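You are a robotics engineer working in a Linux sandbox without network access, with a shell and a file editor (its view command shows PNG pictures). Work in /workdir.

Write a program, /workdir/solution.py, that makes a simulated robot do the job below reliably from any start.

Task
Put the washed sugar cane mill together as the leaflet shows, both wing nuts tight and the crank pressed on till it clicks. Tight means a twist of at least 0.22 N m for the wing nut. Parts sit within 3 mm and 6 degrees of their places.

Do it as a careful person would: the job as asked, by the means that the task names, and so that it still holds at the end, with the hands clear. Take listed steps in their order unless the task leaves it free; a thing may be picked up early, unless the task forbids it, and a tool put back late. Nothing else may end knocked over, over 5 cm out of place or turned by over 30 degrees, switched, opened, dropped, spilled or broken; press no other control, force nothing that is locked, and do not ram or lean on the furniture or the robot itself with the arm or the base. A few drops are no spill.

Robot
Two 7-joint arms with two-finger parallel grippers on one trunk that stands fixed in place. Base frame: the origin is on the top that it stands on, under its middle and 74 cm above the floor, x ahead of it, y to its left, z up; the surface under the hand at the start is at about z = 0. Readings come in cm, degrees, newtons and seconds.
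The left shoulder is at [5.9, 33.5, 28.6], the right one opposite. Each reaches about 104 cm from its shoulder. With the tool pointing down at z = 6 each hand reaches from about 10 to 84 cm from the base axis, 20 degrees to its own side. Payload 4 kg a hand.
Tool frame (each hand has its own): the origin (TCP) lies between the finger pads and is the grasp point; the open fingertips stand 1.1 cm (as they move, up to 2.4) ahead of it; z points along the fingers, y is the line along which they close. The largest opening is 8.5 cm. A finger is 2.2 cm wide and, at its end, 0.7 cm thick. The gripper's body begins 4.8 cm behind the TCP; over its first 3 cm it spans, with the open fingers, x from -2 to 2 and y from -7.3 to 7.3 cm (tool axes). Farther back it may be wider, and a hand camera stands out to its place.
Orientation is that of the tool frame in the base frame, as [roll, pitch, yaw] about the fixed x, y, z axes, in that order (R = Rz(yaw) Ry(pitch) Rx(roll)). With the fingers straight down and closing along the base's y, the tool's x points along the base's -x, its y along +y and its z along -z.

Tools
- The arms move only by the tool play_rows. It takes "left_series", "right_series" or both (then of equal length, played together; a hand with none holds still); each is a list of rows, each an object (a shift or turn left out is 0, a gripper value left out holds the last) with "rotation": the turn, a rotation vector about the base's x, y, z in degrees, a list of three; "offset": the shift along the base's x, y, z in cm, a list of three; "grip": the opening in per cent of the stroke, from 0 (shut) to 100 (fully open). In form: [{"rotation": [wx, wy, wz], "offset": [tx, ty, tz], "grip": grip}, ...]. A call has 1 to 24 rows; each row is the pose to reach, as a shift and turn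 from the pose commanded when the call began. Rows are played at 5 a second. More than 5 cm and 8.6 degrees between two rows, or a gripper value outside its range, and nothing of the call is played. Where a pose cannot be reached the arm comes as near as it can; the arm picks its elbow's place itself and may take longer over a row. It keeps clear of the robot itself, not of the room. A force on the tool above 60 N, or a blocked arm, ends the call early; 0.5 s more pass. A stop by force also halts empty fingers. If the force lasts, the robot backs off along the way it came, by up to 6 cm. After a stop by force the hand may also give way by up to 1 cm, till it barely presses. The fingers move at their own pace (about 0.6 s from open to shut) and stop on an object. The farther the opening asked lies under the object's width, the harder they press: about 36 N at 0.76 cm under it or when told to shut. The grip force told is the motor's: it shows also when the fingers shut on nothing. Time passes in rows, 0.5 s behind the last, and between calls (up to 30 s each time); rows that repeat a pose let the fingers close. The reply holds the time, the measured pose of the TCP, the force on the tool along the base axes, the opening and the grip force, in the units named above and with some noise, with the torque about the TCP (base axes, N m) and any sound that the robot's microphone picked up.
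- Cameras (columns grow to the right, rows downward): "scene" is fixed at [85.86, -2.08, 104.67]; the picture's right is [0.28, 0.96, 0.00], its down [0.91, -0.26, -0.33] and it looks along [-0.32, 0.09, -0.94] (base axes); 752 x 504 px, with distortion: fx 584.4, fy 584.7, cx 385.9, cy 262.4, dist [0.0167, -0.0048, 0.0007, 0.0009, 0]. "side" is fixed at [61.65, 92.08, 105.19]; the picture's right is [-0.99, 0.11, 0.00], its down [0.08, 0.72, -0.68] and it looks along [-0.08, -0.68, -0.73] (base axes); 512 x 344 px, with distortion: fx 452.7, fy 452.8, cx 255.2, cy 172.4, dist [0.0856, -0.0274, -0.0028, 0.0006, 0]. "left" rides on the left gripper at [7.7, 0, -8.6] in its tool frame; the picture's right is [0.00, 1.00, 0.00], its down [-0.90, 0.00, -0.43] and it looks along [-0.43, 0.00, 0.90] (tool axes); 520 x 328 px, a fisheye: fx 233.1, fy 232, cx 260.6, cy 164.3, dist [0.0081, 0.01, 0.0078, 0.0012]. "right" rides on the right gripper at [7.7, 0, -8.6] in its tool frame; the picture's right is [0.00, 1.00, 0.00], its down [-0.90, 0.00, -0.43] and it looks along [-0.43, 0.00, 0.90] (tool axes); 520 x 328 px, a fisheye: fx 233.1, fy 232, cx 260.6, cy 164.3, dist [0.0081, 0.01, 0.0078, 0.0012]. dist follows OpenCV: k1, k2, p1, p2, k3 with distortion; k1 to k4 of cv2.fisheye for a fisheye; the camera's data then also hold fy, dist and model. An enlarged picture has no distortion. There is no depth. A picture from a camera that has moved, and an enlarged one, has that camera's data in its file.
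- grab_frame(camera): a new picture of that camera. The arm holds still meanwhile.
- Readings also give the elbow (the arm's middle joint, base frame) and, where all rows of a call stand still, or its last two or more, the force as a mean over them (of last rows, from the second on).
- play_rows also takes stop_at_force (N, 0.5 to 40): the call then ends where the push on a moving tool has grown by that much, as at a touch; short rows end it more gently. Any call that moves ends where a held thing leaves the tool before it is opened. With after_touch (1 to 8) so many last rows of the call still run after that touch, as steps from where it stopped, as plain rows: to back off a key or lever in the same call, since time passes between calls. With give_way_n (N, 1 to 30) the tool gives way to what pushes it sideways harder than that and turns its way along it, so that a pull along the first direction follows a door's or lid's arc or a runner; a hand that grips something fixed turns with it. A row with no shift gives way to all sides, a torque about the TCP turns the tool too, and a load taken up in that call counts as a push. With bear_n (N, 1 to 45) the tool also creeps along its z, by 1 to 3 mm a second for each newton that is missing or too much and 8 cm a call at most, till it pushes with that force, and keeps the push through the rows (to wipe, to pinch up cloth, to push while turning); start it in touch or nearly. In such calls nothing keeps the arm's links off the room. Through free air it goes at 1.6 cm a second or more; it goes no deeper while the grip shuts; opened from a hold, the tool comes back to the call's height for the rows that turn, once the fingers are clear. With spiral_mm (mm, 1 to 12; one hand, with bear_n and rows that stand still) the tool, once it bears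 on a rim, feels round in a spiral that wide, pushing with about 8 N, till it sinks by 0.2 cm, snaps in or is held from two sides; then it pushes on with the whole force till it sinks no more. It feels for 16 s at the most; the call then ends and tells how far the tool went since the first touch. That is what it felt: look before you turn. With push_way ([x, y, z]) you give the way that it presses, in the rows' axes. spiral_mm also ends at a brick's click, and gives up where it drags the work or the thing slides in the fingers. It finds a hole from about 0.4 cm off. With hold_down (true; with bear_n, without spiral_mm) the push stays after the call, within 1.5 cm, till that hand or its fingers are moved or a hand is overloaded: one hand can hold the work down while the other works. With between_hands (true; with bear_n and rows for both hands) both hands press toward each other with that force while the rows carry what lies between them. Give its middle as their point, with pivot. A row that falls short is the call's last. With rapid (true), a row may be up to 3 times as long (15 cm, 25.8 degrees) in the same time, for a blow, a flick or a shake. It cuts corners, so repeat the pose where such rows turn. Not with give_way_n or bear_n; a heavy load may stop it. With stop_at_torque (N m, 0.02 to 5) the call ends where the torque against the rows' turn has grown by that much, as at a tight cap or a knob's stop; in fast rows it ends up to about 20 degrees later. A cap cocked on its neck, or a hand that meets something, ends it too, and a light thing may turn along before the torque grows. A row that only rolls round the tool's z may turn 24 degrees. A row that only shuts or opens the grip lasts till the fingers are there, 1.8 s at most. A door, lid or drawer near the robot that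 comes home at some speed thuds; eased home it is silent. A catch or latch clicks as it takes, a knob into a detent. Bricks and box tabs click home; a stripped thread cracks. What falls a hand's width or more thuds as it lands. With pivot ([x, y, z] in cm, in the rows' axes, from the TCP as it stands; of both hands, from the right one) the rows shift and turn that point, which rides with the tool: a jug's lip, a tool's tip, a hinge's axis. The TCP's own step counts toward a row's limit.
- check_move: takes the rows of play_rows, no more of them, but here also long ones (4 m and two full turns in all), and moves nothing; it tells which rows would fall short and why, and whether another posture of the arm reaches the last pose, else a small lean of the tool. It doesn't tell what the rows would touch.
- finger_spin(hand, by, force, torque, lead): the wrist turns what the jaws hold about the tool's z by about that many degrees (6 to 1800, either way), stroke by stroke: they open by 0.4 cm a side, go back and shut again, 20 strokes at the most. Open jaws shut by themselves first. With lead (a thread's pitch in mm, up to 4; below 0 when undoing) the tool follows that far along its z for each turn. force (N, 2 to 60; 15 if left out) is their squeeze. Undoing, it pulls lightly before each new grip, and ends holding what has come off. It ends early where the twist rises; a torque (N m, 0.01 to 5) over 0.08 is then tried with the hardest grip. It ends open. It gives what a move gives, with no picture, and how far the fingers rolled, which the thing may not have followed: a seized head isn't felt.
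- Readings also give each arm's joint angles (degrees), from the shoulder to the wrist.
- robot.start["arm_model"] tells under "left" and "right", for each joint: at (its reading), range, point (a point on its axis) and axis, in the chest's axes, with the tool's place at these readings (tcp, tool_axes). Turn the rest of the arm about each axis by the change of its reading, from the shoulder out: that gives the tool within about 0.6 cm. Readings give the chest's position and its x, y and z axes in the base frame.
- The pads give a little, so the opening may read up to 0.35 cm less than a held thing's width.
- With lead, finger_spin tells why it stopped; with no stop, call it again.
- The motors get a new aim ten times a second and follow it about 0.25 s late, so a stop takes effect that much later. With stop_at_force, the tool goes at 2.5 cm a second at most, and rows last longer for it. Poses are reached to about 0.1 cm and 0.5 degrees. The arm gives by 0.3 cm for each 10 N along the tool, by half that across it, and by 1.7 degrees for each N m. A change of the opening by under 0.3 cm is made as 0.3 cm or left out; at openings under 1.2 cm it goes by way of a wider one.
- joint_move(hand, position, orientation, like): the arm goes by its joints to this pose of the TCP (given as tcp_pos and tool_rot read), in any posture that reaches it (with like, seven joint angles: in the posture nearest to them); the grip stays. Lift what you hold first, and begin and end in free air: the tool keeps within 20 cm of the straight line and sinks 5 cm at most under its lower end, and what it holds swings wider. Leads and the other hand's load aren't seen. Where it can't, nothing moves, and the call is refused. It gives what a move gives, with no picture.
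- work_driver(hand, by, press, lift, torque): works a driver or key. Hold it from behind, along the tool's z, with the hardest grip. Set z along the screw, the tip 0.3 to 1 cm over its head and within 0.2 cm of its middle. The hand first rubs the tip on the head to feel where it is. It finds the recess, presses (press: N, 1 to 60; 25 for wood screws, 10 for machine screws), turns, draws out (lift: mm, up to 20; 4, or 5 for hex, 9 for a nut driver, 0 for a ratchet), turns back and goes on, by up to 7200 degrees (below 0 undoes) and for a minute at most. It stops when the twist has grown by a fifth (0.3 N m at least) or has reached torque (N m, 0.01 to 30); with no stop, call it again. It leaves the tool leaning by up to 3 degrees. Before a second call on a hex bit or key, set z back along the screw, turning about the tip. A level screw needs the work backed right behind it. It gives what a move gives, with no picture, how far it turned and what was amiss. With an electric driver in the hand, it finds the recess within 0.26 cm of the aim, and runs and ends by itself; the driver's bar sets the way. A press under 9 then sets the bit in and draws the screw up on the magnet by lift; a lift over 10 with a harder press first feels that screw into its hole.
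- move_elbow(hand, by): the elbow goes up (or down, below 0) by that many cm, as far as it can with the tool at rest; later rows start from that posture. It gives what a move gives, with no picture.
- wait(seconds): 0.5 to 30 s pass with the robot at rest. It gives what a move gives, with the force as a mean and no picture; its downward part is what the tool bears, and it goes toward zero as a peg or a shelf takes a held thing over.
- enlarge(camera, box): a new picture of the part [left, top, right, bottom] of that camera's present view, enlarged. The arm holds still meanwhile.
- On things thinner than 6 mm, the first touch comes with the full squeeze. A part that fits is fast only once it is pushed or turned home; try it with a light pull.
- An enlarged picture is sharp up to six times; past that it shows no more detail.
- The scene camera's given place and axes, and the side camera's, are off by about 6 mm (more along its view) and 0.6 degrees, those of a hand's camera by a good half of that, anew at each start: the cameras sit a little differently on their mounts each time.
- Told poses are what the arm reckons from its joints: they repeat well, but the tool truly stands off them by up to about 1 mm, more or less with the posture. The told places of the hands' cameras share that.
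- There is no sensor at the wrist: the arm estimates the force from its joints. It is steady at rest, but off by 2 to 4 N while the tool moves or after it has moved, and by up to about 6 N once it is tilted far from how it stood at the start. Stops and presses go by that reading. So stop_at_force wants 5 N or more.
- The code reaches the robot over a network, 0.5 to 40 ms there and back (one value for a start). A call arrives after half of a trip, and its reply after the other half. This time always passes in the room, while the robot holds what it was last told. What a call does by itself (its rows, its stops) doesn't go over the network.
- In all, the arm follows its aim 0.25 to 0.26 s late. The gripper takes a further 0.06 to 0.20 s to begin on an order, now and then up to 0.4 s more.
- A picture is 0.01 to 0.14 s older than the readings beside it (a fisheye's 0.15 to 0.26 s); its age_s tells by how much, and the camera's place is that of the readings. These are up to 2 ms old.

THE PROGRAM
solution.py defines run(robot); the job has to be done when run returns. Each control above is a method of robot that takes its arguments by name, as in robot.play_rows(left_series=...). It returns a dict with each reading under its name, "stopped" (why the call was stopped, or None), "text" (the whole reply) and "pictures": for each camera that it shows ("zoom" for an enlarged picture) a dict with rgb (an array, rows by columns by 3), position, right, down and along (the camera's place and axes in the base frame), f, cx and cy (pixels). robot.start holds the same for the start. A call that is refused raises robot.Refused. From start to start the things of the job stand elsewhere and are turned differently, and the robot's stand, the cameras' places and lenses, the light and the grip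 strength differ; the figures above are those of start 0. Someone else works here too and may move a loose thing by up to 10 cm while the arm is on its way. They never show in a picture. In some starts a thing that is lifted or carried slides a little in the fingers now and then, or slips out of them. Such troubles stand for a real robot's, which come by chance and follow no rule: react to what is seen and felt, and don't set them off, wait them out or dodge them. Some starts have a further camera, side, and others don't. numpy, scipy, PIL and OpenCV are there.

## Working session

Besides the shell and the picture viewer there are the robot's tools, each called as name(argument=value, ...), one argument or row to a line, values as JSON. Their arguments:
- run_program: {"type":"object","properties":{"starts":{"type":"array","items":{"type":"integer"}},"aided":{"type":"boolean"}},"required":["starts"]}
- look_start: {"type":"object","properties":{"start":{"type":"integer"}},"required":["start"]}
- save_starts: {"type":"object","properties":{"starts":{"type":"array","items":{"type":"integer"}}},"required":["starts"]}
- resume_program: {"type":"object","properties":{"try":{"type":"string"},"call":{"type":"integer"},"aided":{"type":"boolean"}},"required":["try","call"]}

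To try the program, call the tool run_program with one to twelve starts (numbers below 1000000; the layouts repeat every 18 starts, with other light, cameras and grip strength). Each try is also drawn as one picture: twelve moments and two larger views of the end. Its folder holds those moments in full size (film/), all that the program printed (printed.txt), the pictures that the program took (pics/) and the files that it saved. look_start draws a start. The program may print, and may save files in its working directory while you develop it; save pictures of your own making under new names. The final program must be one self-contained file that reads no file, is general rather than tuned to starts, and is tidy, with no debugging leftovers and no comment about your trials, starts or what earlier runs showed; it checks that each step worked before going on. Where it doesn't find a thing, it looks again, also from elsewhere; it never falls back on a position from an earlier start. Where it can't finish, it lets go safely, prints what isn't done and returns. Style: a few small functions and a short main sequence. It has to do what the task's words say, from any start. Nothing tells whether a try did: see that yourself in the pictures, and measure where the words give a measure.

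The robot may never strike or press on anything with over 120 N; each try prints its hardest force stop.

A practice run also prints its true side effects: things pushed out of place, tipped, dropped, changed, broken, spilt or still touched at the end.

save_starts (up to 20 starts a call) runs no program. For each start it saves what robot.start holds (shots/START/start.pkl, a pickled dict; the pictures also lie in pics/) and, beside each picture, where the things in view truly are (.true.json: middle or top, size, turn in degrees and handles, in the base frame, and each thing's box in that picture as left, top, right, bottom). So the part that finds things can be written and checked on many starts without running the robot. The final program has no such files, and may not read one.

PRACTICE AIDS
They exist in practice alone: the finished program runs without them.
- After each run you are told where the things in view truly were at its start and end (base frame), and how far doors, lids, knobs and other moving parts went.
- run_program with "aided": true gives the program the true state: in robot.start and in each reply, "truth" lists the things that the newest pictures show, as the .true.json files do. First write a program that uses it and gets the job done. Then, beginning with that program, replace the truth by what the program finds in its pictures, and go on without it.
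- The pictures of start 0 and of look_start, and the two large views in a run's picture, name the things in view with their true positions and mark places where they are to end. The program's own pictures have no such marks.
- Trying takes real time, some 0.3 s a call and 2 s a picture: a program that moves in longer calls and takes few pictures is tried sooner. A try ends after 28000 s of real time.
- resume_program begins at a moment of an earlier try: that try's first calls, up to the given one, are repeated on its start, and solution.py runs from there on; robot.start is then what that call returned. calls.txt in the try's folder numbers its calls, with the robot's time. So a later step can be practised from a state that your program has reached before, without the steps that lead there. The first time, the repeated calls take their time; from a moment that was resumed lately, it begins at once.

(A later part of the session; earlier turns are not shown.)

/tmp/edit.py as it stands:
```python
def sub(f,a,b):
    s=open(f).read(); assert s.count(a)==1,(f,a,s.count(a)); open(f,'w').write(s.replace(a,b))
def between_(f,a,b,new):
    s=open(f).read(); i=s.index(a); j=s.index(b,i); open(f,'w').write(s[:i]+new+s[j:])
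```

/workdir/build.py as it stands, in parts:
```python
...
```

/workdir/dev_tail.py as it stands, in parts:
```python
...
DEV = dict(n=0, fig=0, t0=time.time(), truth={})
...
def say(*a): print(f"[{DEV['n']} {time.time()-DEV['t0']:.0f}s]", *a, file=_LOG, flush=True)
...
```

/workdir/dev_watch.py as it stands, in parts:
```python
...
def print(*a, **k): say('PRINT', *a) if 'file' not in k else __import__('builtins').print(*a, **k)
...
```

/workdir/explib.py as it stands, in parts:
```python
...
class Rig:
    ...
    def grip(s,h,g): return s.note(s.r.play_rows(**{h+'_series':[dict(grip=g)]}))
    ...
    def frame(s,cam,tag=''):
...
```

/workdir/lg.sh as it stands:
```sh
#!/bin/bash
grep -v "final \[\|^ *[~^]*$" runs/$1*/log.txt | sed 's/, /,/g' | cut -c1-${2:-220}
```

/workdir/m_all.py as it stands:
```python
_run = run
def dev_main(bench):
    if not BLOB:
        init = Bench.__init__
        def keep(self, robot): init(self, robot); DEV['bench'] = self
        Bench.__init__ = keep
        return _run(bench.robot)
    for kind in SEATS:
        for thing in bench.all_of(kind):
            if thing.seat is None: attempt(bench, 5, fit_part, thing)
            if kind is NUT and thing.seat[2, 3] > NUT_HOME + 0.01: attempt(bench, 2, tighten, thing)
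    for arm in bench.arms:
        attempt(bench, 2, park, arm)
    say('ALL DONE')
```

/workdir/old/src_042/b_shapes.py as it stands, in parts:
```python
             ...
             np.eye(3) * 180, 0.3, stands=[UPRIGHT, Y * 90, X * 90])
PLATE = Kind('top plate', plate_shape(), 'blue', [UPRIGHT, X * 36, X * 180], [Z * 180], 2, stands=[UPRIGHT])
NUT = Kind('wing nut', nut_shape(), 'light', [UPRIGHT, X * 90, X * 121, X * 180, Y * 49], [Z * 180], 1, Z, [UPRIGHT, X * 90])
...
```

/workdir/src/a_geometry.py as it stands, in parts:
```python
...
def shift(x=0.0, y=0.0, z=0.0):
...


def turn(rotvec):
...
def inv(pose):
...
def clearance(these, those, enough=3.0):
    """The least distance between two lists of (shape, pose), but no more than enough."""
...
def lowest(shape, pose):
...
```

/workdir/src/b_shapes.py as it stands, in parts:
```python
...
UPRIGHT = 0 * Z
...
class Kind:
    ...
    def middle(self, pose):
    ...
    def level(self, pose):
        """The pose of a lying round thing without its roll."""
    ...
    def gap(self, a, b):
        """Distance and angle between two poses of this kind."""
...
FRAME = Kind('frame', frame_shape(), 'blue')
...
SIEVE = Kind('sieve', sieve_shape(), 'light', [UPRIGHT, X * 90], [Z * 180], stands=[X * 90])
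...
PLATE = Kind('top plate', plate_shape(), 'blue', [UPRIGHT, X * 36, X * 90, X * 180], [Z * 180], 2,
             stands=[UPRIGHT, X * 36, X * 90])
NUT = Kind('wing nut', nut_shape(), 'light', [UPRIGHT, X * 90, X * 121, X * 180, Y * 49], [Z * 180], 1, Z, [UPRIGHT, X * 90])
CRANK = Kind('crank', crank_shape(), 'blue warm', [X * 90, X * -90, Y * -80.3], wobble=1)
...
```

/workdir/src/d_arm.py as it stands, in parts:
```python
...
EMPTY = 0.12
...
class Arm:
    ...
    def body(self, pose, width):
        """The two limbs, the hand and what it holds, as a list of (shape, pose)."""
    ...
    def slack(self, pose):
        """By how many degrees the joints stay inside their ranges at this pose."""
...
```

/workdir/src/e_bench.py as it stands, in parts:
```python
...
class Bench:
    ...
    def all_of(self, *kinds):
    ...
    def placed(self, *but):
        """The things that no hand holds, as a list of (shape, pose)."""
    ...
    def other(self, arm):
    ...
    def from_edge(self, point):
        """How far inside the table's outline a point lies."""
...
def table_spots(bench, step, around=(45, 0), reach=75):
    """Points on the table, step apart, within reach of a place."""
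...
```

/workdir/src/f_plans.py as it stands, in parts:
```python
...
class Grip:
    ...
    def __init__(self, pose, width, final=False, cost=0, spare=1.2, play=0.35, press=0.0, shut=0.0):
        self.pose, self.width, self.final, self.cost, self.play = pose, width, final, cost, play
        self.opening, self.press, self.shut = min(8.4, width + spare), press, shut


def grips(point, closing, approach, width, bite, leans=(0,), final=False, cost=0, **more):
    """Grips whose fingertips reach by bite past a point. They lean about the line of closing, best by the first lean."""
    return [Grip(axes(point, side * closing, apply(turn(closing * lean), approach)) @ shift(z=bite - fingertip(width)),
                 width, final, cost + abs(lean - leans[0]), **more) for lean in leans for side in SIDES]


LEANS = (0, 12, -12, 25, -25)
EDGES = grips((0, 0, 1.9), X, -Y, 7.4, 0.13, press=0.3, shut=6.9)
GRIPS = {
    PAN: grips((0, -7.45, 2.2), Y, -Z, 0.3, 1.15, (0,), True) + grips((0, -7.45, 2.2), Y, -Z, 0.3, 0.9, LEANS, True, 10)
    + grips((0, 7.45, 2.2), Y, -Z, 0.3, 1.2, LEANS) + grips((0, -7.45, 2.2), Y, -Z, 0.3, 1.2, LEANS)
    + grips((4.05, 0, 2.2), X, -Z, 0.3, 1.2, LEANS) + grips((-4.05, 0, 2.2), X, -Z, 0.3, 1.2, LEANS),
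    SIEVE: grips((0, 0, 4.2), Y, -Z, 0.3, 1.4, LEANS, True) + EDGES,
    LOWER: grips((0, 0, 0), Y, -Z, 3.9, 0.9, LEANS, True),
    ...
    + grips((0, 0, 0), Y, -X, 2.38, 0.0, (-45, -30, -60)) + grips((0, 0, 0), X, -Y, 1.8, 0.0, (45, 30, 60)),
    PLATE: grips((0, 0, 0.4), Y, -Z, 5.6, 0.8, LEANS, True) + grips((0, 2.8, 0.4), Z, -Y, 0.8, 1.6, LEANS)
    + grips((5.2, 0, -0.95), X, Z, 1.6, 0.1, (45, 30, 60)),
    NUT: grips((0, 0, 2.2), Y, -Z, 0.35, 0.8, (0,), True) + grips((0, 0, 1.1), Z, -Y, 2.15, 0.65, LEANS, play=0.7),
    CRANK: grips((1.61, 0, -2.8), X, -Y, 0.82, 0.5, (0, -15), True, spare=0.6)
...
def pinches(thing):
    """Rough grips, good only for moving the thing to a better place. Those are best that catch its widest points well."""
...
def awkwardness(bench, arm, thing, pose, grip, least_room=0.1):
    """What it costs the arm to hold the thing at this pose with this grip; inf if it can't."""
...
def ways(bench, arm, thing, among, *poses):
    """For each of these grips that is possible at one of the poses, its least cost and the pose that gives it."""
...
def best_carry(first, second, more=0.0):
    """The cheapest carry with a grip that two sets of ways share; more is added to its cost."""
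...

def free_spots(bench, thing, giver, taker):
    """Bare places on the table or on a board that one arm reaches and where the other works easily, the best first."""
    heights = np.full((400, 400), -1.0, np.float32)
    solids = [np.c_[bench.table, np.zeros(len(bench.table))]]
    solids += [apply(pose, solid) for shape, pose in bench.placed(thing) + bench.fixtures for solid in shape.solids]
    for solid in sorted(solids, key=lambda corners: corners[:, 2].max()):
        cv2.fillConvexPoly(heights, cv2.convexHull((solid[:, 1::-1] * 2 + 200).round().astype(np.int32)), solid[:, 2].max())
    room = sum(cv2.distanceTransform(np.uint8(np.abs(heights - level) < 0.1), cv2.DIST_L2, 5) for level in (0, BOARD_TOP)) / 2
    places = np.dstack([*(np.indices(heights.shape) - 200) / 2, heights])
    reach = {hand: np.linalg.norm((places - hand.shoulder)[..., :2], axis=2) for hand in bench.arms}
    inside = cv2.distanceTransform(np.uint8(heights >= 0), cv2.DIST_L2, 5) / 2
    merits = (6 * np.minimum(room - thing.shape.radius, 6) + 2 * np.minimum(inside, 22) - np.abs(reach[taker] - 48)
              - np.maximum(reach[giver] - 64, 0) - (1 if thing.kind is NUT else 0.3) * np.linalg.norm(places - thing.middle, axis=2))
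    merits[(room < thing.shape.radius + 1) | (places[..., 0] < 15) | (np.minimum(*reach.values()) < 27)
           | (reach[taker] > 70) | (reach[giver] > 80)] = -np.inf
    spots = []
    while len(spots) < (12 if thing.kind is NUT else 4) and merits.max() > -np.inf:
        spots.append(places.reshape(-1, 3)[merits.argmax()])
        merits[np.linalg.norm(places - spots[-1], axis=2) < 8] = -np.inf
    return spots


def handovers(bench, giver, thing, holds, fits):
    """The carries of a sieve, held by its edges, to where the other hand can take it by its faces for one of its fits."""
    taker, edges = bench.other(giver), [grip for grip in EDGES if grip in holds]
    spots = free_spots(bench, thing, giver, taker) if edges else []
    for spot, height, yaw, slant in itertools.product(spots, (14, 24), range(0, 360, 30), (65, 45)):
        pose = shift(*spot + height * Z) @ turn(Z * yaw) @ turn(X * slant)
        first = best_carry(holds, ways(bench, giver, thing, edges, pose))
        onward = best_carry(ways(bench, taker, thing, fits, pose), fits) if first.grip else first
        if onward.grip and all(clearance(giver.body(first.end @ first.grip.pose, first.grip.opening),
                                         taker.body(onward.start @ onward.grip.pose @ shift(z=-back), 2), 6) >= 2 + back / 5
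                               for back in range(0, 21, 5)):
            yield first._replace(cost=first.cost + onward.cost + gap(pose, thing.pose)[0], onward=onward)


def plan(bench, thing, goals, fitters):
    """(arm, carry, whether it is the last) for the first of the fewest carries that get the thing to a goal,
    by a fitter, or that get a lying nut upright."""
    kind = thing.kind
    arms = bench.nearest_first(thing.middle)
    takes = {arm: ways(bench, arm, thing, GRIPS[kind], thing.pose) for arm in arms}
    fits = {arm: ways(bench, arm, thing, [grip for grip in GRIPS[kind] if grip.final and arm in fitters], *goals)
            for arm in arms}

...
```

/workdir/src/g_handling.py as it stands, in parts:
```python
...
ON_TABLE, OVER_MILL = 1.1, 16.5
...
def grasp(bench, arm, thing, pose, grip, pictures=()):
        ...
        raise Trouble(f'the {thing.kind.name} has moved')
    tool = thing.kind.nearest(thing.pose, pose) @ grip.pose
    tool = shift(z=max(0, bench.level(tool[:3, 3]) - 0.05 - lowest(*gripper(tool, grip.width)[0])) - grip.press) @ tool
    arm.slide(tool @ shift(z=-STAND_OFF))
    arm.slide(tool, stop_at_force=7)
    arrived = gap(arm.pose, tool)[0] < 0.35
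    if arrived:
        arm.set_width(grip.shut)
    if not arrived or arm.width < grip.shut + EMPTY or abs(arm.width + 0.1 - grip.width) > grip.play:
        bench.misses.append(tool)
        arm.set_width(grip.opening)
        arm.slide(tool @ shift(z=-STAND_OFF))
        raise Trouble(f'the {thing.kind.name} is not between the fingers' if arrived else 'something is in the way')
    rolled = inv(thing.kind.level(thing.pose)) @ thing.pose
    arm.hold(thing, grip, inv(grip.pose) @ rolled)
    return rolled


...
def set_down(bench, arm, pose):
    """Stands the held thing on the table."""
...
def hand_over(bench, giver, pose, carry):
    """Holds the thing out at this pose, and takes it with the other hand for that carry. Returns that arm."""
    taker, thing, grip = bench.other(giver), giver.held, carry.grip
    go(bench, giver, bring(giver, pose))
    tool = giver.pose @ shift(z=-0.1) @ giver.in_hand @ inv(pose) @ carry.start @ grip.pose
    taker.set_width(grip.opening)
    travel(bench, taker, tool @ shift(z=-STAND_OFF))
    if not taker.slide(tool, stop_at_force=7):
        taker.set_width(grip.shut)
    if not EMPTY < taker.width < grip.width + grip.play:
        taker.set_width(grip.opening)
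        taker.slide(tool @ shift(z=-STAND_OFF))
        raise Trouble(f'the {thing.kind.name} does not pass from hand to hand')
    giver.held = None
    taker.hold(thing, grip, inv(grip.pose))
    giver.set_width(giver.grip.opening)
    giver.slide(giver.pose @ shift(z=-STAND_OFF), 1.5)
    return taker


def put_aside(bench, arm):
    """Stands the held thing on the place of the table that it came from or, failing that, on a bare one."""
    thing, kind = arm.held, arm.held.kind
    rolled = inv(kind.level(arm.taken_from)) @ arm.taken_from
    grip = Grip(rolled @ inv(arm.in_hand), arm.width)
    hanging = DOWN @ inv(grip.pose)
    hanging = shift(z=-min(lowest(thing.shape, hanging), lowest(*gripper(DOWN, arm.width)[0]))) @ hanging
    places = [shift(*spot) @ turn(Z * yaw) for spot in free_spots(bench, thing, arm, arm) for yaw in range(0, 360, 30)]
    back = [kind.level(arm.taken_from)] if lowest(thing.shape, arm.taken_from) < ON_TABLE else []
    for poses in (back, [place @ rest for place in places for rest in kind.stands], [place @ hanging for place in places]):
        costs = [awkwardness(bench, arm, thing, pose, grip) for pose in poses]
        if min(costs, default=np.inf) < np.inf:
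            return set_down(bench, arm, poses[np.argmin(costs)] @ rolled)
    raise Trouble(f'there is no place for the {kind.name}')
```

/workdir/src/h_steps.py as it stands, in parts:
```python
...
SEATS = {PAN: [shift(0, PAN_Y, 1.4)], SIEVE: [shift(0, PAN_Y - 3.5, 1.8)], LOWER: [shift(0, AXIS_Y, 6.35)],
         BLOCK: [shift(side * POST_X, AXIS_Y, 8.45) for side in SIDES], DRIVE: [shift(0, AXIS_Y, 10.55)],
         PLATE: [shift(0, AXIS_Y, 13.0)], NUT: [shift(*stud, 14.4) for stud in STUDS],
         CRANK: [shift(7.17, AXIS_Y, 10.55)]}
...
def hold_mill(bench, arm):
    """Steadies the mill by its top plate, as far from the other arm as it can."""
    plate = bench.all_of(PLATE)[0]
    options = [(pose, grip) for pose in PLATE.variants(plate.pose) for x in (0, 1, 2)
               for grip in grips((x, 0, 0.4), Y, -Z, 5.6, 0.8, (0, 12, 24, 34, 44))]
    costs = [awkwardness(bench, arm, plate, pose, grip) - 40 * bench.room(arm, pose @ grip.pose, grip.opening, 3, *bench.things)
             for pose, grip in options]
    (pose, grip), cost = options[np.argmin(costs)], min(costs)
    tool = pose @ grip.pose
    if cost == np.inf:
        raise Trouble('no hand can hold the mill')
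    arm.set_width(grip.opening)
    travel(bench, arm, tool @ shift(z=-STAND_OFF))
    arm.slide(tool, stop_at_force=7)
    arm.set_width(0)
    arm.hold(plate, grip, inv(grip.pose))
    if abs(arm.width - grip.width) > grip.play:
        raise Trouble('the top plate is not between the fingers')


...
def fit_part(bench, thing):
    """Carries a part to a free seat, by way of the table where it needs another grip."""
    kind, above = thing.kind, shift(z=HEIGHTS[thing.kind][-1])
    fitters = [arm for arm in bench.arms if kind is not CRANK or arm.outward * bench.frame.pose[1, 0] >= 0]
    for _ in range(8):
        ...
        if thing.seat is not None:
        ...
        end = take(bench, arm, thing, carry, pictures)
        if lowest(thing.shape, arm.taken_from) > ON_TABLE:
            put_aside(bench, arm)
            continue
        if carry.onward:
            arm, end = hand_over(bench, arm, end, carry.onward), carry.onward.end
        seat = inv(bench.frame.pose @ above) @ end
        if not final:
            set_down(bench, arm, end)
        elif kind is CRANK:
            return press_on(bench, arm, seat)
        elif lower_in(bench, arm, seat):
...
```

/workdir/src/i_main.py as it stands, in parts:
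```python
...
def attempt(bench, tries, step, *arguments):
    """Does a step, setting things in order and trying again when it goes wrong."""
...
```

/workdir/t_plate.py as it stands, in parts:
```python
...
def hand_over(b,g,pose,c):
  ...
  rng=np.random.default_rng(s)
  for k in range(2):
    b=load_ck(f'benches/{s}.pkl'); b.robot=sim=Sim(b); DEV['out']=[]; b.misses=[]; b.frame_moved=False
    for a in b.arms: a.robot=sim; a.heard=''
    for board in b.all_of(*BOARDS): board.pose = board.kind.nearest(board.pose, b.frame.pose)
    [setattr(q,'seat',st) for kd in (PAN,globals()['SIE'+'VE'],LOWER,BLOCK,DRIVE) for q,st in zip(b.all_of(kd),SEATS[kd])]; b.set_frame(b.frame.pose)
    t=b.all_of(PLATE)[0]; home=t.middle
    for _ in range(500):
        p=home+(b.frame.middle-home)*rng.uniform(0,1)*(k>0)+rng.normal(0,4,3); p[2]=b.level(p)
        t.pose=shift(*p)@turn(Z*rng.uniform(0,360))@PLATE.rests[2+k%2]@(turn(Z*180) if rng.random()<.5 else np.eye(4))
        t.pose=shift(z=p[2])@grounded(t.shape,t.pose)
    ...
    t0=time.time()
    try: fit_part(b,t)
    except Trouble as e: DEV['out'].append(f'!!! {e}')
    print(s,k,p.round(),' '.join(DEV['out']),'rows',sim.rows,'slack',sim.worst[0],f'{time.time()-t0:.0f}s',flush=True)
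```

```bash
cd /workdir; python3 - <<'E'
exec(open('/tmp/edit.py').read())
sub('src/b_shapes.py',"2,\n             stands=[UPRIGHT, X * 36, X * 90])","2, stands=[UPRIGHT])")
f='src/f_plans.py'
sub(f,"""    PLATE: grips((0, 0, 0.4), Y, -Z, 5.6, 0.8, LEANS, True) + grips((0, 2.8, 0.4), Z, -Y, 0.8, 1.6, LEANS)
    + grips((5.2, 0, -0.95), X, Z, 1.6, 0.1, (45, 30, 60)),
""","""    PLATE: grips((0, 0, 0.4), Y, -Z, 5.6, 0.8, LEANS, True) + grips((5.2, 0, -0.95), X, Z, 1.6, 0.1, (30, 45))
    + grips((4.8, 2.8, 0.4), Z, -Y, 0.8, 1.7, (0,)) + grips((-4.8, 2.8, 0.4), Z, -Y, 0.8, 1.7, (0,)),
""")
sub(f,"EDGES = grips((0, 0, 1.9), X, -Y, 7.4, 0.13, press=0.3, shut=6.9)\n","")
sub(f,"LEANS, True) + EDGES,","LEANS, True) + grips((0, 0, 1.9), X, -Y, 7.4, 0.13, press=0.3, shut=6.9),")
between_(f,"def handovers(","def plan(",'''def handovers(bench, giver, thing, holds, fits):
    """The carries of a flat part that is held the wrong way to where the other hand can take it for one of its fits."""
    taker, wrong = bench.other(giver), [grip for grip in holds if not grip.final and thing.kind in (SIEVE, PLATE)]
    spots = free_spots(bench, thing, giver, taker) if wrong else []
    for spot, height, yaw, slant in itertools.product(spots, (14, 24), range(0, 360, 30), (75, 50)):
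        pose = shift(*spot + height * Z) @ turn(Z * yaw) @ turn(X * slant)
        first = best_carry(holds, ways(bench, giver, thing, wrong, pose))
        onward = best_carry(ways(bench, taker, thing, fits, pose), fits) if first.grip else first
        if onward.grip and all(clearance(giver.body(first.end @ first.grip.pose, first.grip.opening),
                                         taker.body(onward.start @ onward.grip.pose @ shift(z=-back), onward.grip.opening), 6)
                               >= 0.8 + back / 5 for back in range(0, 21, 5)):
            yield first._replace(cost=first.cost + onward.cost + gap(pose, thing.pose)[0], onward=onward)


''')
f='src/g_handling.py'
sub(f,"    if not EMPTY < taker.width < grip.width + grip.play:\n","    if not grip.fits(taker.width):\n")
sub(f,"    if not arrived or arm.width < grip.shut + EMPTY or abs(arm.width + 0.1 - grip.width) > grip.play:\n","    if not arrived or not grip.fits(arm.width):\n")
sub('src/h_steps.py',"    if abs(arm.width - grip.width) > grip.play:\n","    if not grip.fits(arm.width):\n")
sub('src/f_plans.py',"""press, shut


def grips""",'''press, shut

    def fits(self, width):
        """Whether fingers that have shut to this width hold the part."""
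        return width > self.shut + EMPTY and abs(width + 0.1 - self.width) < self.play


def grips''')
E
sed -i 's/PLATE.rests\[2+k%2\]/PLATE.rests[1+k]/; s/range(2)/range(3)/' t_plate.py
(timeout 560 python3 t_plate.py PLATE 0 2 3 4 5 6 > /tmp/h1.txt 2>&1 &  timeout 560 python3 t_plate.py PLATE 9 10 11 12 14 16 > /tmp/h2.txt 2>&1; wait); cat /tmp/h1.txt /tmp/h2.txt | cut -c1-200
```

```text
0 0 [ 60. -24.   1.] !!! no hand has a grip for the top plate rows 5 slack 16 5s
0 1 [ 58. -18.   1.] !!! no hand has a grip for the top plate rows 5 slack 16 6s
0 2 [ 51. -23.   1.] l11(189) HO at [ 61. -22.  15.] slant 75 leans 75 75 rows 171 slack 16 2s
2 0 [ 62. -20.   1.] !!! no hand has a grip for the top plate rows 5 slack 9 4s
2 1 [ 57. -19.   1.] !!! no hand has a grip for the top plate rows 5 slack 16 6s
2 2 [ 62. -22.   1.] !!! no hand has a grip for the top plate rows 5 slack 10 5s
3 0 [ 43. -22.   0.] !!! no hand has a grip for the top plate rows 7 slack 16 10s
3 1 [ 50. -20.   1.] r16(149) HO at [46. 15. 14.] slant 75 leans 15 75 rows 147 slack 16 4s
3 2 [ 60. -20.   1.] r11(215) HO at [46. 15. 24.] slant 75 leans 75 75 rows 140 slack 8 2s
4 0 [ 39. -22.   1.] r0(69) rows 55 slack 9 2s
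4 1 [ 47. -25.   1.] r15(143) HO at [38.  6. 14.] slant 75 leans 15 75 rows 134 slack 9 4s
4 2 [ 47. -25.   1.] r12(271) HO at [38.  6. 24.] slant 75 leans 60 75 rows 151 slack 8 2s
5 0 [ 50. -23.   1.] l17(164) HO at [ 48. -19.  15.] slant 75 leans 15 75 rows 157 slack 10 3s
5 1 [ 48. -15.   1.] r16(117) HO at [ 47. -19.  15.] slant 75 leans 15 75 rows 104 slack 10 3s
5 2 [41. -6.  0.] r11(207) HO at [ 48. -19.  15.] slant 75 leans 75 75 rows 132 slack 10 2s
6 0 [ 63. -26.   1.] l17(156) HO at [ 61. -22.  15.] slant 50 leans 40 50 rows 134 slack 16 2s
6 1 [ 43. -16.   0.] l17(133) HO at [ 61. -22.  15.] slant 50 leans 40 50 rows 148 slack 16 2s
6 2 [ 60. -25.   1.] l11(186) HO at [ 61. -22.  15.] slant 75 leans 75 75 rows 175 slack 16 2s
9 0 [ 65. -23.   1.] l14(216) HO at [48. 16. 14.] slant 50 leans 40 50 rows 188 slack 12 3s
9 1 [ 47. -25.   0.] r14(153) HO at [48. 16. 14.] slant 75 leans 15 75 rows 139 slack 17 3s
9 2 [36.  2.  0.] r11(225) HO at [48. 16. 24.] slant 75 leans 75 75 rows 191 slack 18 3s
10 0 [ 45. -26.   0.] !!! no hand has a grip for the top plate rows 6 slack 16 6s
10 1 [ 45. -20.   0.] l17(134) HO at [ 61. -22.  15.] slant 50 leans 40 50 rows 152 slack 14 2s
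10 2 [ 60. -27.   1.] !!! no hand has a grip for the top plate rows 5 slack 16 5s
11 0 [ 59. -24.   1.] !!! no hand has a grip for the top plate rows 5 slack 16 4s
11 1 [ 56. -21.   1.] l13(230) HO at [ 61. -22.  15.] slant 50 leans 85 50 rows 141 slack 8 2s
11 2 [ 47. -16.   0.] !!! no hand has a grip for the top plate rows 7 slack 6 5s
12 0 [ 64. -27.   1.] !!! no hand has a grip for the top plate rows 5 slack 16 8s
12 1 [ 60. -20.   1.] r15(145) HO at [31. -2. 24.] slant 75 leans 15 75 rows 139 slack 7 3s
12 2 [ 58. -21.   1.] !!! no hand has a grip for the top plate rows 5 slack 16 7s
14 0 [ 38. -21.   1.] r14(167) HO at [ 43. -23.  25.] slant 75 leans 15 75 rows 126 slack 7 9s
14 1 [ 28. -27.   0.] l14(130) HO at [ 43. -23.  15.] slant 75 leans 15 75 rows 187 slack 11 15s
14 2 [ 42. -28.   1.] r11(197) HO at [ 43. -23.  25.] slant 75 leans 75 75 rows 146 slack 14 5s
16 0 [ 49. -20.   1.] !!! no hand has a grip for the top plate rows 5 slack 10 12s
16 1 [ 48. -21.   1.] r16(116 4s) HO at [ 50. -20.  15.] slant 75 leans 15 75 rows 103 slack 10 5s
16 2 [ 50. -15.   1.] r11(193) HO at [ 49. -20.  25.] slant 75 leans 75 75 rows 127 slack 10 3s
```

```bash
cd /workdir; python3 - <<'E'
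exec(open('/tmp/edit.py').read())
f='src/f_plans.py'
sub(f,'''to where the other hand can take it for one of its fits."""''','''to where the other hand can take it the right way.

    A sieve can't be stood on the table, so it has to go on from there to one of that hand's fits.
    """''')
sub(f,"""        onward = best_carry(ways(bench, taker, thing, fits, pose), fits) if first.grip else first
""","""        takes = ways(bench, taker, thing, [grip for grip in GRIPS[thing.kind] if grip.final and first.grip], pose)
        onward = best_carry(takes, fits if thing.kind is SIEVE else takes)
""")
f='src/h_steps.py'
between_(f,"        if lowest(thing.shape, arm.taken_from) > ON_TABLE:","            set_down(bench, arm, end)","""        if carry.onward:
            arm, end = hand_over(bench, arm, end, carry.onward), carry.onward.end
        seat = inv(bench.frame.pose @ above) @ end
        if kind is not SIEVE and lowest(thing.shape, arm.taken_from) > ON_TABLE:
            put_aside(bench, arm)
        elif not final:
""")
E
(timeout 560 python3 t_plate.py PLATE 0 2 3 4 5 6 > /tmp/h1.txt 2>&1 &  timeout 560 python3 t_plate.py PLATE 9 10 11 12 14 16 > /tmp/h2.txt 2>&1; wait); cat /tmp/h1.txt /tmp/h2.txt | cut -c1-200 | sed 's/slant//; s/leans//; s/rows.*slack//'
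```

```text
0 0 [ 60. -24.   1.] !!! no hand has a grip for the top plate  16 5s
0 1 [ 58. -18.   1.] !!! no hand has a grip for the top plate  16 7s
0 2 [ 51. -23.   1.] l11(232) HO at [ 61. -22.  15.]  75  75 75 r0(28)  16 3s
2 0 [ 62. -20.   1.] !!! no hand has a grip for the top plate  9 4s
2 1 [ 57. -19.   1.] !!! no hand has a grip for the top plate  16 7s
2 2 [ 62. -22.   1.] !!! no hand has a grip for the top plate  10 5s
3 0 [ 43. -22.   0.] !!! no hand has a grip for the top plate  16 10s
3 1 [ 50. -20.   1.] r16(178) HO at [46. 15. 24.]  50  40 50 l0(33)  16 4s
3 2 [ 60. -20.   1.] r11(257) HO at [46. 15. 24.]  75  75 75 l0(33)  8 3s
4 0 [ 39. -22.   1.] r0(69)  9 2s
4 1 [ 47. -25.   1.] r15(185) HO at [38.  6. 14.]  75  15 75 l0(34)  9 5s
4 2 [ 47. -25.   1.] r13(322) HO at [38.  6. 14.]  50  85 51 l1(43)  4 7s
5 0 [ 50. -23.   1.] l17(193) HO at [ 49. -27.  15.]  50  40 50 r0(29)  10 4s
5 1 [ 48. -15.   1.] r16(148) HO at [ 47. -19.  15.]  50  40 50 r0(37)  10 4s
5 2 [41. -6.  0.] r11(251) HO at [ 48. -19.  25.]  75  75 75 r0(37)  10 3s
6 0 [ 63. -26.   1.] l17(179) HO at [ 61. -22.  15.]  50  40 50 r1(29)  16 3s
6 1 [ 43. -16.   0.] l17(157) HO at [ 61. -22.  15.]  50  40 50 r1(29)  16 3s
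6 2 [ 60. -25.   1.] l11(229) HO at [ 61. -22.  15.]  75  75 75 r1(29)  16 3s
9 0 [ 65. -23.   1.] l14(240) HO at [48. 16. 14.]  50  40 50 r1(28)  12 4s
9 1 [ 47. -25.   0.] r14(183) HO at [48. 16. 24.]  50  40 50 l0(30)  17 3s
9 2 [36.  2.  0.] r11(268) HO at [48. 16. 24.]  75  75 75 l1(30)  18 4s
10 0 [ 45. -26.   0.] !!! no hand has a grip for the top plate  16 6s
10 1 [ 45. -20.   0.] l17(158) HO at [ 61. -22.  15.]  50  40 50 r1(29)  14 3s
10 2 [ 60. -27.   1.] !!! no hand has a grip for the top plate  16 5s
11 0 [ 59. -24.   1.] !!! no hand has a grip for the top plate  16 4s
11 1 [ 56. -21.   1.] l13(254) HO at [ 61. -22.  15.]  50  85 50 r0(29)  8 3s
11 2 [ 47. -16.   0.] !!! no hand has a grip for the top plate  6 5s
12 0 [ 64. -27.   1.] !!! no hand has a grip for the top plate  16 8s
12 1 [ 60. -20.   1.] r15(188) HO at [31. -2. 24.]  75  15 75 r0(43)  7 4s
12 2 [ 58. -21.   1.] !!! no hand has a grip for the top plate  16 8s
14 0 [ 38. -21.   1.] r14(194) HO at [ 43. -23.  25.]  50  40 50 l0(30)  7 19s
14 1 [ 28. -27.   0.] l14(170) HO at [ 43. -23.  15.]  75  15 75 r1(30)  11 16s
14 2 [ 42. -28.   1.] r11(244) HO at [ 43. -23.  25.]  75  75 75 l0(30)  14 22s
16 0 [ 49. -20.   1.] !!! no hand has a grip for the top plate  10 12s
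16 1 [ 48. -21.   1.] r16(146 4s) HO at [ 50. -20.  15.]  50  40 50 r2(88)  6 6s
16 2 [ 50. -15.   1.] r11(238) HO at [ 49. -20.  25.]  75  75 75 r2(88)  6 4s
```

```bash
cd /workdir; cat > /tmp/dbg.py <<'E'
s=open('/workdir/t_plate.py').read()
s=s.replace("    try: fit_part(b,t)","""    for a in b.arms:
        tk=ways(b,a,t,GRIPS[PLATE],t.pose); print(s,k,a.side,[GRIPS[PLATE].index(g) for g in tk],[q[:2].round().tolist() for q in free_spots(b,t,a,b.other(a))], 'pinch',len(ways(b,a,t,pinches(t),t.pose)))
    continue
    try: fit_part(b,t)""")
exec(s)
E
timeout 500 python3 /tmp/dbg.py PLATE 0 2 11 16 | cut -c1-250
```

```text
0 0 left [] [[61.0, -22.0]] pinch 45
0 0 right [] [] pinch 129
0 1 left [] [[61.0, -22.0]] pinch 84
0 1 right [12, 13, 14, 15, 16, 17] [] pinch 181
0 2 left [11] [[61.0, -22.0]] pinch 42
0 2 right [10] [] pinch 64
2 0 left [] [[61.0, -22.0]] pinch 6
2 0 right [15] [] pinch 91
2 1 left [] [[61.0, -22.0]] pinch 72
2 1 right [12, 13, 14, 15, 16, 17] [] pinch 176
2 2 left [] [[61.0, -22.0]] pinch 36
2 2 right [10, 11, 12, 13] [] pinch 62
11 0 left [] [[61.0, -22.0]] pinch 40
11 0 right [] [] pinch 142
11 1 left [12, 13] [[61.0, -22.0]] pinch 57
11 1 right [10, 12, 13, 15, 17] [] pinch 183
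11 2 left [] [[61.0, -22.0]] pinch 36
11 2 right [10, 11, 12, 13] [] pinch 11
16 0 left [] [[50.0, -20.0], [50.0, -28.0], [42.0, 18.0], [32.0, -26.0]] pinch 89
16 0 right [] [[50.0, -20.0], [48.0, 18.0], [32.0, -26.0]] pinch 105
16 1 left [14] [[50.0, -20.0], [50.0, -28.0], [42.0, 18.0], [32.0, -26.0]] pinch 106
16 1 right [14, 15, 16, 17] [[50.0, -20.0], [48.0, 18.0], [32.0, -26.0]] pinch 187
16 2 left [11] [[50.0, -20.0], [50.0, -28.0], [42.0, 18.0], [32.0, -26.0]] pinch 62
16 2 right [10, 11, 12, 13] [[50.0, -20.0], [48.0, 18.0], [32.0, -26.0]] pinch 47
```

```bash
cd /workdir; python3 - <<'E'
exec(open('/tmp/edit.py').read())
f='src/f_plans.py'
sub(f,"""    spots = free_spots(bench, thing, giver, taker) if wrong else []
    for spot, height, yaw, slant in itertools.product(spots, (14, 24), range(0, 360, 30), (75, 50)):
        pose = shift(*spot + height * Z) @""","""    spots = [spot for spot in table_spots(bench, 10, (48, 0), 20) if wrong and bench.from_edge(spot) > 10
             and clearance([(thing.shape, shift(*spot))], [(FRAME.shape, bench.frame.pose)]) == 3]
    for spot, yaw, slant in itertools.product(spots, range(0, 360, 30), (75, 50)):
        pose = shift(*spot + 22 * Z) @""")
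E
(timeout 560 python3 t_plate.py PLATE 0 2 3 4 5 6 > /tmp/h1.txt 2>&1 &  timeout 560 python3 t_plate.py PLATE 9 10 11 12 14 16 > /tmp/h2.txt 2>&1; wait); cat /tmp/h1.txt /tmp/h2.txt | cut -c1-200 | sed 's/slant//; s/leans//; s/rows.*slack//'
```

```text
0 0 [ 60. -24.   1.] !!! no hand has a grip for the top plate  16 6s
0 1 [ 58. -18.   1.] r16(147 6s) HO at [ 58. -20.  22.]  50  40 50 !!! there is no place for the top plate  16 6s
0 2 [ 51. -23.   1.] r10(232) HO at [ 68. -10.  22.]  75  75 75 !!! there is no place for the top plate  16 2s
2 0 [ 62. -20.   1.] r15(205) HO at [ 58. -20.  22.]  50  40 50 !!! there is no place for the top plate  9 3s
2 1 [ 57. -19.   1.] r16(147 4s) HO at [ 58. -20.  22.]  50  40 50 !!! there is no place for the top plate  16 4s
2 2 [ 62. -22.   1.] r10(234) HO at [ 68. -10.  22.]  75  75 75 !!! there is no place for the top plate  10 2s
3 0 [ 43. -22.   0.] !!! no hand has a grip for the top plate  16 11s
3 1 [ 50. -20.   1.] r16(170) HO at [ 68. -10.  22.]  50  40 50 l0(33)  9 5s
3 2 [ 60. -20.   1.] r11(230) HO at [ 68. -10.  22.]  75  75 75 l0(33)  8 4s
4 0 [ 39. -22.   1.] r0(69 5s)  9 6s
4 1 [ 47. -25.   1.] r15(192 5s) HO at [ 28. -10.  22.]  75  15 75 l0(34)  9 7s
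4 2 [ 47. -25.   1.] r11(253) HO at [58. 10. 22.]  75  75 75 l0(34)  9 5s
5 0 [ 50. -23.   1.] l17(195 5s) HO at [ 48. -20.  22.]  50  40 50 r0(29)  10 7s
5 1 [ 48. -15.   1.] r16(148 7s) HO at [ 48. -20.  22.]  50  40 50 r0(37)  10 10s
5 2 [41. -6.  0.] r11(248) HO at [ 58. -10.  22.]  75  75 75 r0(37)  10 4s
6 0 [ 63. -26.   1.] r16(209) HO at [ 58. -20.  22.]  50  40 50 !!! there is no place for the top plate  16 3s
6 1 [ 43. -16.   0.] r16(180) HO at [ 58. -20.  22.]  50  40 50 !!! there is no place for the top plate  4 3s
6 2 [ 60. -25.   1.] r10(232) HO at [ 68. -10.  22.]  75  75 75 !!! there is no place for the top plate  16 2s
9 0 [ 65. -23.   1.] l14(246) HO at [ 58. -20.  22.]  50  40 51 r1(31)  11 5s
9 1 [ 47. -25.   0.] r14(158 3s) HO at [ 58. -20.  22.]  50  40 50 l1(30)  17 5s
9 2 [36.  2.  0.] r10(267) HO at [ 68. -10.  22.]  75  75 75 l1(30)  19 5s
10 0 [ 45. -26.   0.] !!! no hand has a grip for the top plate  16 7s
10 1 [ 45. -20.   0.] r16(167 3s) HO at [ 58. -20.  22.]  50  40 50 !!! there is no place for the top plate  16 4s
10 2 [ 60. -27.   1.] r10(238) HO at [ 68. -20.  22.]  75  75 75 !!! there is no place for the top plate  6 2s
11 0 [ 59. -24.   1.] !!! no hand has a grip for the top plate  16 4s
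11 1 [ 56. -21.   1.] r15(164 5s) HO at [ 48. -20.  22.]  50  40 50 !!! there is no place for the top plate  13 5s
11 2 [ 47. -16.   0.] r10(236) HO at [ 68. -10.  22.]  75  75 75 !!! there is no place for the top plate  6 3s
12 0 [ 64. -27.   1.] !!! no hand has a grip for the top plate  16 8s
12 1 [ 60. -20.   1.] r16(152 6s) HO at [ 58. -20.  22.]  50  40 50 r0(43)  7 9s
12 2 [ 58. -21.   1.] !!! no hand has a grip for the top plate  16 8s
14 0 [ 38. -21.   1.] r16(194 4s) HO at [ 48. -20.  22.]  50  40 50 l0(30)  5 20s
14 1 [ 28. -27.   0.] l14(168) HO at [ 28. -10.  22.]  50  40 50 r0(30)  11 12s
14 2 [ 42. -28.   1.] r11(239) HO at [ 48. -20.  22.]  75  75 75 l0(30)  14 22s
16 0 [ 49. -20.   1.] !!! no hand has a grip for the top plate  10 12s
16 1 [ 48. -21.   1.] r16(149 6s) HO at [ 48. -20.  22.]  50  40 50 r2(88)  6 8s
16 2 [ 50. -15.   1.] r11(234) HO at [ 48. -20.  22.]  75  75 75 r2(88)  6 5s
```

```bash
cd /workdir; (timeout 570 python3 t_hand.py SIEVE 0 2 3 4 5 6 7 8 > /tmp/h1.txt 2>&1 &  timeout 570 python3 t_hand.py SIEVE 9 10 11 12 13 14 15 16 17 > /tmp/h2.txt 2>&1; wait); cat /tmp/h1.txt /tmp/h2.txt | wc -l;  cat /tmp/h1.txt /tmp/h2.txt | grep '!!!\|Error' | cut -c1-200; head -3 /tmp/h1.txt
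```

```text
51
6 2 [ 59. -17.   1.] !!! no hand has a grip for the sieve rows 5 slack 16 1s
9 0 [ 79. -11.   0.] !!! no hand has a grip for the sieve rows 7 slack 17 1s
9 2 [36.  2.  0.] !!! no hand has a grip for the sieve rows 29 slack 17 2s
11 1 [ 51. -12.   0.] !!! no hand has a grip for the sieve rows 9 slack 16 1s
16 2 [ 52. -19.   1.] !!! no hand has a grip for the sieve rows 5 slack 10 1s
0 0 [ 67. -19.   1.] r11(124 4s) HO at [ 68. -10.  22.] slant 50 leans 40 50 rows 120 slack 9 5s
0 1 [57. -7.  0.] r11(146 4s) HO at [ 58. -10.  22.] slant 50 leans 40 50 rows 135 slack 16 6s
0 2 [ 64. -16.   1.] r10(137 5s) HO at [ 58. -20.  22.] slant 50 leans 40 50 rows 117 slack 16 6s
```

```bash
cd /workdir; python3 - <<'E'
exec(open('/tmp/edit.py').read())
f='src/g_handling.py'
sub(f,"""    places = [shift(*spot) @ turn(Z * yaw) for spot in free_spots(bench, thing, arm, arm) for yaw in range(0, 360, 30)]
""","""    places = [shift(*spot) @ turn(Z * yaw) for taker in bench.arms for spot in free_spots(bench, thing, arm, taker)
              for yaw in range(0, 360, 30)]
""")
E
(timeout 560 python3 t_plate.py PLATE 0 2 6 > /tmp/h1.txt 2>&1 &  timeout 560 python3 t_plate.py PLATE 10 11 > /tmp/h2.txt 2>&1; wait); cat /tmp/h1.txt /tmp/h2.txt | cut -c1-200 | sed 's/slant//; s/leans//; s/rows.*slack//'; python3 build.py dev m_all.py runs/040_start75/ck_0278_roller.pkl
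```

```text
0 0 [ 60. -24.   1.] !!! no hand has a grip for the top plate  16 6s
0 1 [ 58. -18.   1.] r16(147 5s) HO at [ 58. -20.  22.]  50  40 50 !!! there is no place for the top plate  16 6s
0 2 [ 51. -23.   1.] r10(232) HO at [ 68. -10.  22.]  75  75 75 !!! there is no place for the top plate  16 1s
2 0 [ 62. -20.   1.] r15(205) HO at [ 58. -20.  22.]  50  40 50 !!! there is no place for the top plate  9 3s
2 1 [ 57. -19.   1.] r16(147 3s) HO at [ 58. -20.  22.]  50  40 50 !!! there is no place for the top plate  16 4s
2 2 [ 62. -22.   1.] r10(234) HO at [ 68. -10.  22.]  75  75 75 !!! there is no place for the top plate  10 2s
6 0 [ 63. -26.   1.] r16(209) HO at [ 58. -20.  22.]  50  40 50 !!! there is no place for the top plate  16 3s
6 1 [ 43. -16.   0.] r16(180) HO at [ 58. -20.  22.]  50  40 50 !!! there is no place for the top plate  4 3s
6 2 [ 60. -25.   1.] r10(232) HO at [ 68. -10.  22.]  75  75 75 !!! there is no place for the top plate  16 2s
10 0 [ 45. -26.   0.] !!! no hand has a grip for the top plate  16 7s
10 1 [ 45. -20.   0.] r16(167) HO at [ 58. -20.  22.]  50  40 50 !!! there is no place for the top plate  16 4s
10 2 [ 60. -27.   1.] r10(238) HO at [ 68. -20.  22.]  75  75 75 !!! there is no place for the top plate  6 2s
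11 0 [ 59. -24.   1.] !!! no hand has a grip for the top plate  16 4s
11 1 [ 56. -21.   1.] r15(164 4s) HO at [ 48. -20.  22.]  50  40 50 !!! there is no place for the top plate  13 5s
11 2 [ 47. -16.   0.] r10(236) HO at [ 68. -10.  22.]  75  75 75 !!! there is no place for the top plate  6 3s
2074 lines
```

resume_program(
  try="040_start75",
  call=278,
  aided=true,
)

```text
start 75: the program ran to its end; ended at 1083 s after 408 calls; force stops 0; side effects: none; picture: runs/043_start75/film.png
truly, at the start (base frame, cm): blue mill frame middle [46.4, -4.6, 7.6], turned 164.0 degrees; juice pan middle [78.6, -33.8, 1.6], turned -177.0 degrees; sieve plate middle [67.8, -12.4, 2.9], turned 135.0 degrees; grooved lower roller middle [23.2, 15.4, 2.8], turned -124.0 degrees; fluted drive roller middle [18.2, 9.6, 2.8], turned -122.0 degrees; brass bearing block middle [71.7, -17.7, 2.4], turned 87.0 degrees; brass bearing block middle [64.4, -14.1, 2.4], turned 83.0 degrees; blue top plate middle [54.7, -26.0, 1.6], turned -148.0 degrees; wing nut middle [23.4, 27.1, 1.6], turned -125.0 degrees; wing nut middle [23.3, 32.2, 1.9], turned 149.0 degrees; mill crank middle [31.9, 23.7, 2.1], turned -121.0 degrees; cane mill leaflet middle [29.9, -30.0, 13.3], turned 131.0 degrees; long dark parts board middle [24.2, 18.9, 0.8], turned 149.0 degrees
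truly, at the end (base frame, cm): blue mill frame middle [46.4, -4.6, 7.6], turned 164.0 degrees; juice pan middle [46.5, -4.3, 2.5], turned 165.0 degrees; sieve plate middle [47.4, -0.9, 3.9], turned 164.0 degrees; grooved lower roller middle [45.4, -8.2, 6.4], turned 70.0 degrees; fluted drive roller middle [43.9, -7.8, 10.6], turned 74.0 degrees; brass bearing block middle [50.4, -9.6, 8.5], turned 164.0 degrees; blue top plate middle [45.4, -8.2, 12.6], turned 164.0 degrees; wing nut middle [49.8, -11.5, 14.9], turned -87.0 degrees; wing nut middle [40.9, -5.0, 14.9], turned 104.0 degrees; mill crank middle [33.9, -5.1, 6.8], turned -104.0 degrees
```

```bash
cd /workdir; ./lg.sh 043_start75 170 | awk -F'[][ ]' '$2>=296 && $2<=380' | grep -v "genexpr\|see_frame\|sightings" | head -30; cat > /tmp/dbg.py <<'E'
s=open('/workdir/t_plate.py').read()
s=s.replace("except Trouble as e: DEV['out'].append(f'!!! {e}')","""except Trouble as e:
        tb=e.__traceback__
        while tb.tb_next: tb=tb.tb_next
        L=tb.tb_frame.f_locals
        if 'places' in L:
            a=L['arm']; print(a.side,len(L['places']),[round(a.slack(p@PLATE.stands[0]@L['grip'].pose)) for p in L['places']],L['places'][0][:3,3],a.width, gap(L['grip'].pose,GRIPS[PLATE][0].pose))""")
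exec(s)
E
timeout 500 python3 /tmp/dbg.py PLATE 0 | cut -c1-250
```

```text
[296 13s] taken top plate width 5.6 force 36.5 [-0.7,-1.0,-4.6] in hand [0.09,0.02,0.01,-0.1,-0.1,-0.0]
[301 16s]    held top plate moved [-0.0,-0.5,-0.0] [-0.02,-0.01,0.04] fig 7 toolerr [0.05,0.02,0.01] bias 0.06 err [0.04,-0.03,-0.01] yaw -15.8/164.0 tilt 0.4/0 (call 301
[304 19s]    held top plate moved [-0.0,0.1,-0.0] [0.0,-0.0,-0.0] fig 9 toolerr [-0.0,-0.02,0.03] bias 0.06 err [0.0,0.02,-0.03] yaw -15.7/164.0 tilt 0.2/0 (call 304)
[306 20s] let go at [-0.02,3.75,12.97,0.3,-0.1,-180.0] z 12.98 force [0.3,-0.7,-3.4]
[310 22s]    seen_in ['top plate'] moved [0.62,-0.32,0.6,0.1,-0.0,-0.1] share 0.7 fig 10 err [0.6,-0.38,0.66] yaw -15.9/164.0 tilt 0.1/0 (call 310)
[310 22s] PRINT NOT SITTING top plate
[315 25s]    seen_in ['top plate'] moved [0.05,0.02,-0.05,-0.2,0.1,0.0] share 0.9 fig 11 err [0.04,-0.03,0.0] yaw 164.2/164.0 tilt 0.3/0 (call 315)
[315 25s] PRINT on mill top plate True True err [-0.01,-0.05,0.06] yaw 164.2/164.0 tilt 0.0/0 (call 315)
[315 25s] CHECKPOINT plate
[322 39s] plan wing nut right grip 4 final False pick [72.0,68.0,41.0,4.0,82.0,16.0] put [57.0,56.0,71.0,-15.0,53.0,-84.0] [45.06,14.97,0.76]
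[330 47s]    grasp ['wing nut'] moved [-0.0,0.04,-0.06,0.3,0.0,-0.1] share 0.73 fig 16 err [-0.05,-0.06,-0.05] yaw -124.9/-125.0 tilt 90.2/90 (call 330)
[333 49s]    shut to 2.08 [-1.6,0.0,2.2]
[334 50s] taken wing nut width 2.08 force 36.2 [-0.3,-0.6,0.1] in hand [-0.55,-0.0,0.09,0.0,17.9,0.0]
[339 57s] let go at [6.62,-18.57,0.87,-3.2,113.5,108.9] z 0.87 force [-2.7,-1.4,5.0]
[349 65s] plan wing nut left grip 99 final True pick [-27.0,40.0,110.0,0.0,30.0,94.0] put [-0.0,72.0,67.0,-34.0,93.0,155.0] [45.53,15.43,0.35]
[352 67s]     move_elbow left hand out of reach,approached as far as the arm can: row 1
[354 68s]     move_elbow left hand out of reach,approached as far as the arm can: row 1
[357 70s]    grasp ['wing nut'] moved [-0.07,0.01,-0.11,0.2,0.5,-0.2] share 0.81 fig 20 err [-0.01,0.01,-0.03] yaw -30.5/-31.0 tilt 90.3/90 (call 357)
[360 72s]    shut to 3.52 [-3.2,0.8,5.9]
[361 73s] ELBOW left 15.2 g [-5.0,59.0,83.0,-29.0,74.0,153.0] [43.0,44.0,46.0]
[362 74s]     move_elbow left hand out of reach,approached as far as the arm can: row 1
[363 75s] let go at [6.3,-19.19,0.49,5.5,36.8,123.0] z 0.5 force [-2.7,0.3,1.3]
[365 75s] stood up [4.15,-22.32,2.77,5.4,36.8,123.0] F [-3.1,-0.8,-0.7] T [-0.22,-0.16,0.12] w 4.8 roll 153.0 elbow 3.7 543.3
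[371 80s] plan wing nut left grip 0 final True pick [-24.0,39.0,109.0,1.0,32.0,47.0] put [-45.0,49.0,53.0,-0.0,77.0,0.0] [49.88,-11.51,14.41]
[376 83s]    grasp ['wing nut'] moved [-0.0,0.01,-0.03,0.2,0.1,0.0] share 0.69 fig 24 err [-0.08,-0.0,-0.1] yaw -71.3/-71.0 tilt 0.6/0 (call 376)
[379 85s]    shut to 0.4 [-1.6,-0.1,0.1]
0 0 [ 60. -24.   1.]  rows 5 slack 16 5s
left 12 [-22, -22, -22, -22, -22, -22, -22, -22, -22, -22, -22, -22] [ 61.         -22.           0.78833383] 5.6 (np.float64(3.7413280327235036e-15), np.float64(4.8728924795423555e-15))
0 1 [ 58. -18.   1.] r16(147 5s) HO at [ 58. -20.  22.] slant 50 leans 40 50 rows 59 slack 16 6s
left 12 [-22, -22, -22, -22, -22, -22, -22, -22, -22, -22, -22, -22] [ 61.         -22.           0.78833383] 5.6 (np.float64(4.464750093127226e-16), np.float64(1.6463762511054807e-15))
0 2 [ 51. -23.   1.] r10(232) HO at [ 68. -10.  22.] slant 75 leans 75 75 rows 80 slack 16 1s
```

```bash
cd /workdir; python3 - <<'E'
exec(open('/tmp/edit.py').read())
f='src/g_handling.py'
between_(f,"    places = [shift(*spot) @ turn(Z * yaw) for taker","        costs = [awkwardness(bench, arm, thing, pose, grip)",'''
    def places(rests, size):
        poses = [shift(*spot) @ turn(Z * yaw) @ rest for spot in free_spots(bench, thing, arm, arm, size)
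                 for yaw in range(0, 360, 30) for rest in rests]
        return [pose for pose in poses if clearance([(thing.shape, shift(z=0.3) @ pose)], bench.placed(), 0.2) >= 0.2]

    back = [kind.level(arm.taken_from)] if lowest(thing.shape, arm.taken_from) < ON_TABLE else []
    for poses in (back, places(kind.stands, 1), places(kind.stands, 0.5), places([hanging], 0.5)):
''')
f='src/f_plans.py'
sub(f,'''def free_spots(bench, thing, giver, taker):
    """Bare places on the table or on a board that one arm reaches and where the other works easily, the best first."""
''','''def free_spots(bench, thing, giver, taker, size=1):
    """Places on the table or on a board that one arm reaches and where the other works easily, the best first.

    They are bare as far around as the thing reaches, times size.
    """
''')
sub(f,"merits[(room < thing.shape.radius + 1)","merits[(room < size * thing.shape.radius + 1)")
E
(timeout 560 python3 t_plate.py PLATE 0 2 6 > /tmp/h1.txt 2>&1 &  timeout 560 python3 t_plate.py PLATE 10 11 > /tmp/h2.txt 2>&1; wait); cat /tmp/h1.txt /tmp/h2.txt | cut -c1-200 | sed 's/slant//; s/leans//; s/rows.*slack//'; sed -n 455,480p runs/042_start75/calls.txt | head -0; tail -2 runs/042_start75/calls.txt; ls runs/042_start75/*.pkl | grep ck_; grep -n "" runs/042_start75/calls.txt | sed -n '24,27p;300,304p'
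```

```text
0 0 [ 60. -24.   1.] !!! no hand has a grip for the top plate  16 6s
0 1 [ 58. -18.   1.] r16(147 5s) HO at [ 58. -20.  22.]  50  40 50 r0(44)  13 8s
0 2 [ 51. -23.   1.] r10(232) HO at [ 68. -10.  22.]  75  75 75 r0(44)  13 4s
2 0 [ 62. -20.   1.] r15(205) HO at [ 58. -20.  22.]  50  40 50 r1(46)  9 5s
2 1 [ 57. -19.   1.] r16(147 3s) HO at [ 58. -20.  22.]  50  40 50 r1(46)  12 6s
2 2 [ 62. -22.   1.] r10(234) HO at [ 68. -10.  22.]  75  75 75 r1(46)  10 5s
6 0 [ 63. -26.   1.] r16(209) HO at [ 58. -20.  22.]  50  40 50 r0(48)  9 5s
6 1 [ 43. -16.   0.] r16(180) HO at [ 58. -20.  22.]  50  40 50 r0(48)  4 5s
6 2 [ 60. -25.   1.] r10(232) HO at [ 68. -10.  22.]  75  75 75 r0(48)  9 5s
10 0 [ 45. -26.   0.] !!! no hand has a grip for the top plate  16 7s
10 1 [ 45. -20.   0.] r16(167) HO at [ 58. -20.  22.]  50  40 50 r1(50)  8 7s
10 2 [ 60. -27.   1.] r10(238) HO at [ 68. -20.  22.]  75  75 75 r1(50)  6 5s
11 0 [ 59. -24.   1.] !!! no hand has a grip for the top plate  16 4s
11 1 [ 56. -21.   1.] r15(164 4s) HO at [ 48. -20.  22.]  50  40 50 r0(46)  11 7s
11 2 [ 47. -16.   0.] r10(236) HO at [ 68. -10.  22.]  75  75 75 r0(46)  6 6s
363 545.1 s wait
364 545.1 s enlarge
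runs/042_start75/ck_0364_end.pkl
24:24 36.8 s play_rows
25:25 37.8 s wait
26:26 37.8 s enlarge
27:27 39.7 s play_rows
300:300 441.7 s play_rows
301:301 442.4 s play_rows
302:302 443.4 s wait
303:303 443.4 s enlarge
304:304 445.0 s play_rows
```

```bash
cd /workdir; cat > m_plate.py <<'E'
def dev_main(bench):
    plate = bench.all_of(PLATE)[0]
    if plate.middle[2] < 2 and plate.middle[1] > -30: plate.pose = bench.frame.pose @ SEATS[PLATE][0]
    for arm in bench.arms: arm.held = None
    attempt(bench, 5, fit_part, plate)
    say('ALL DONE')
E
python3 build.py dev m_plate.py runs/040_start75/ck_0278_roller.pkl
```

```text
2073 lines
```

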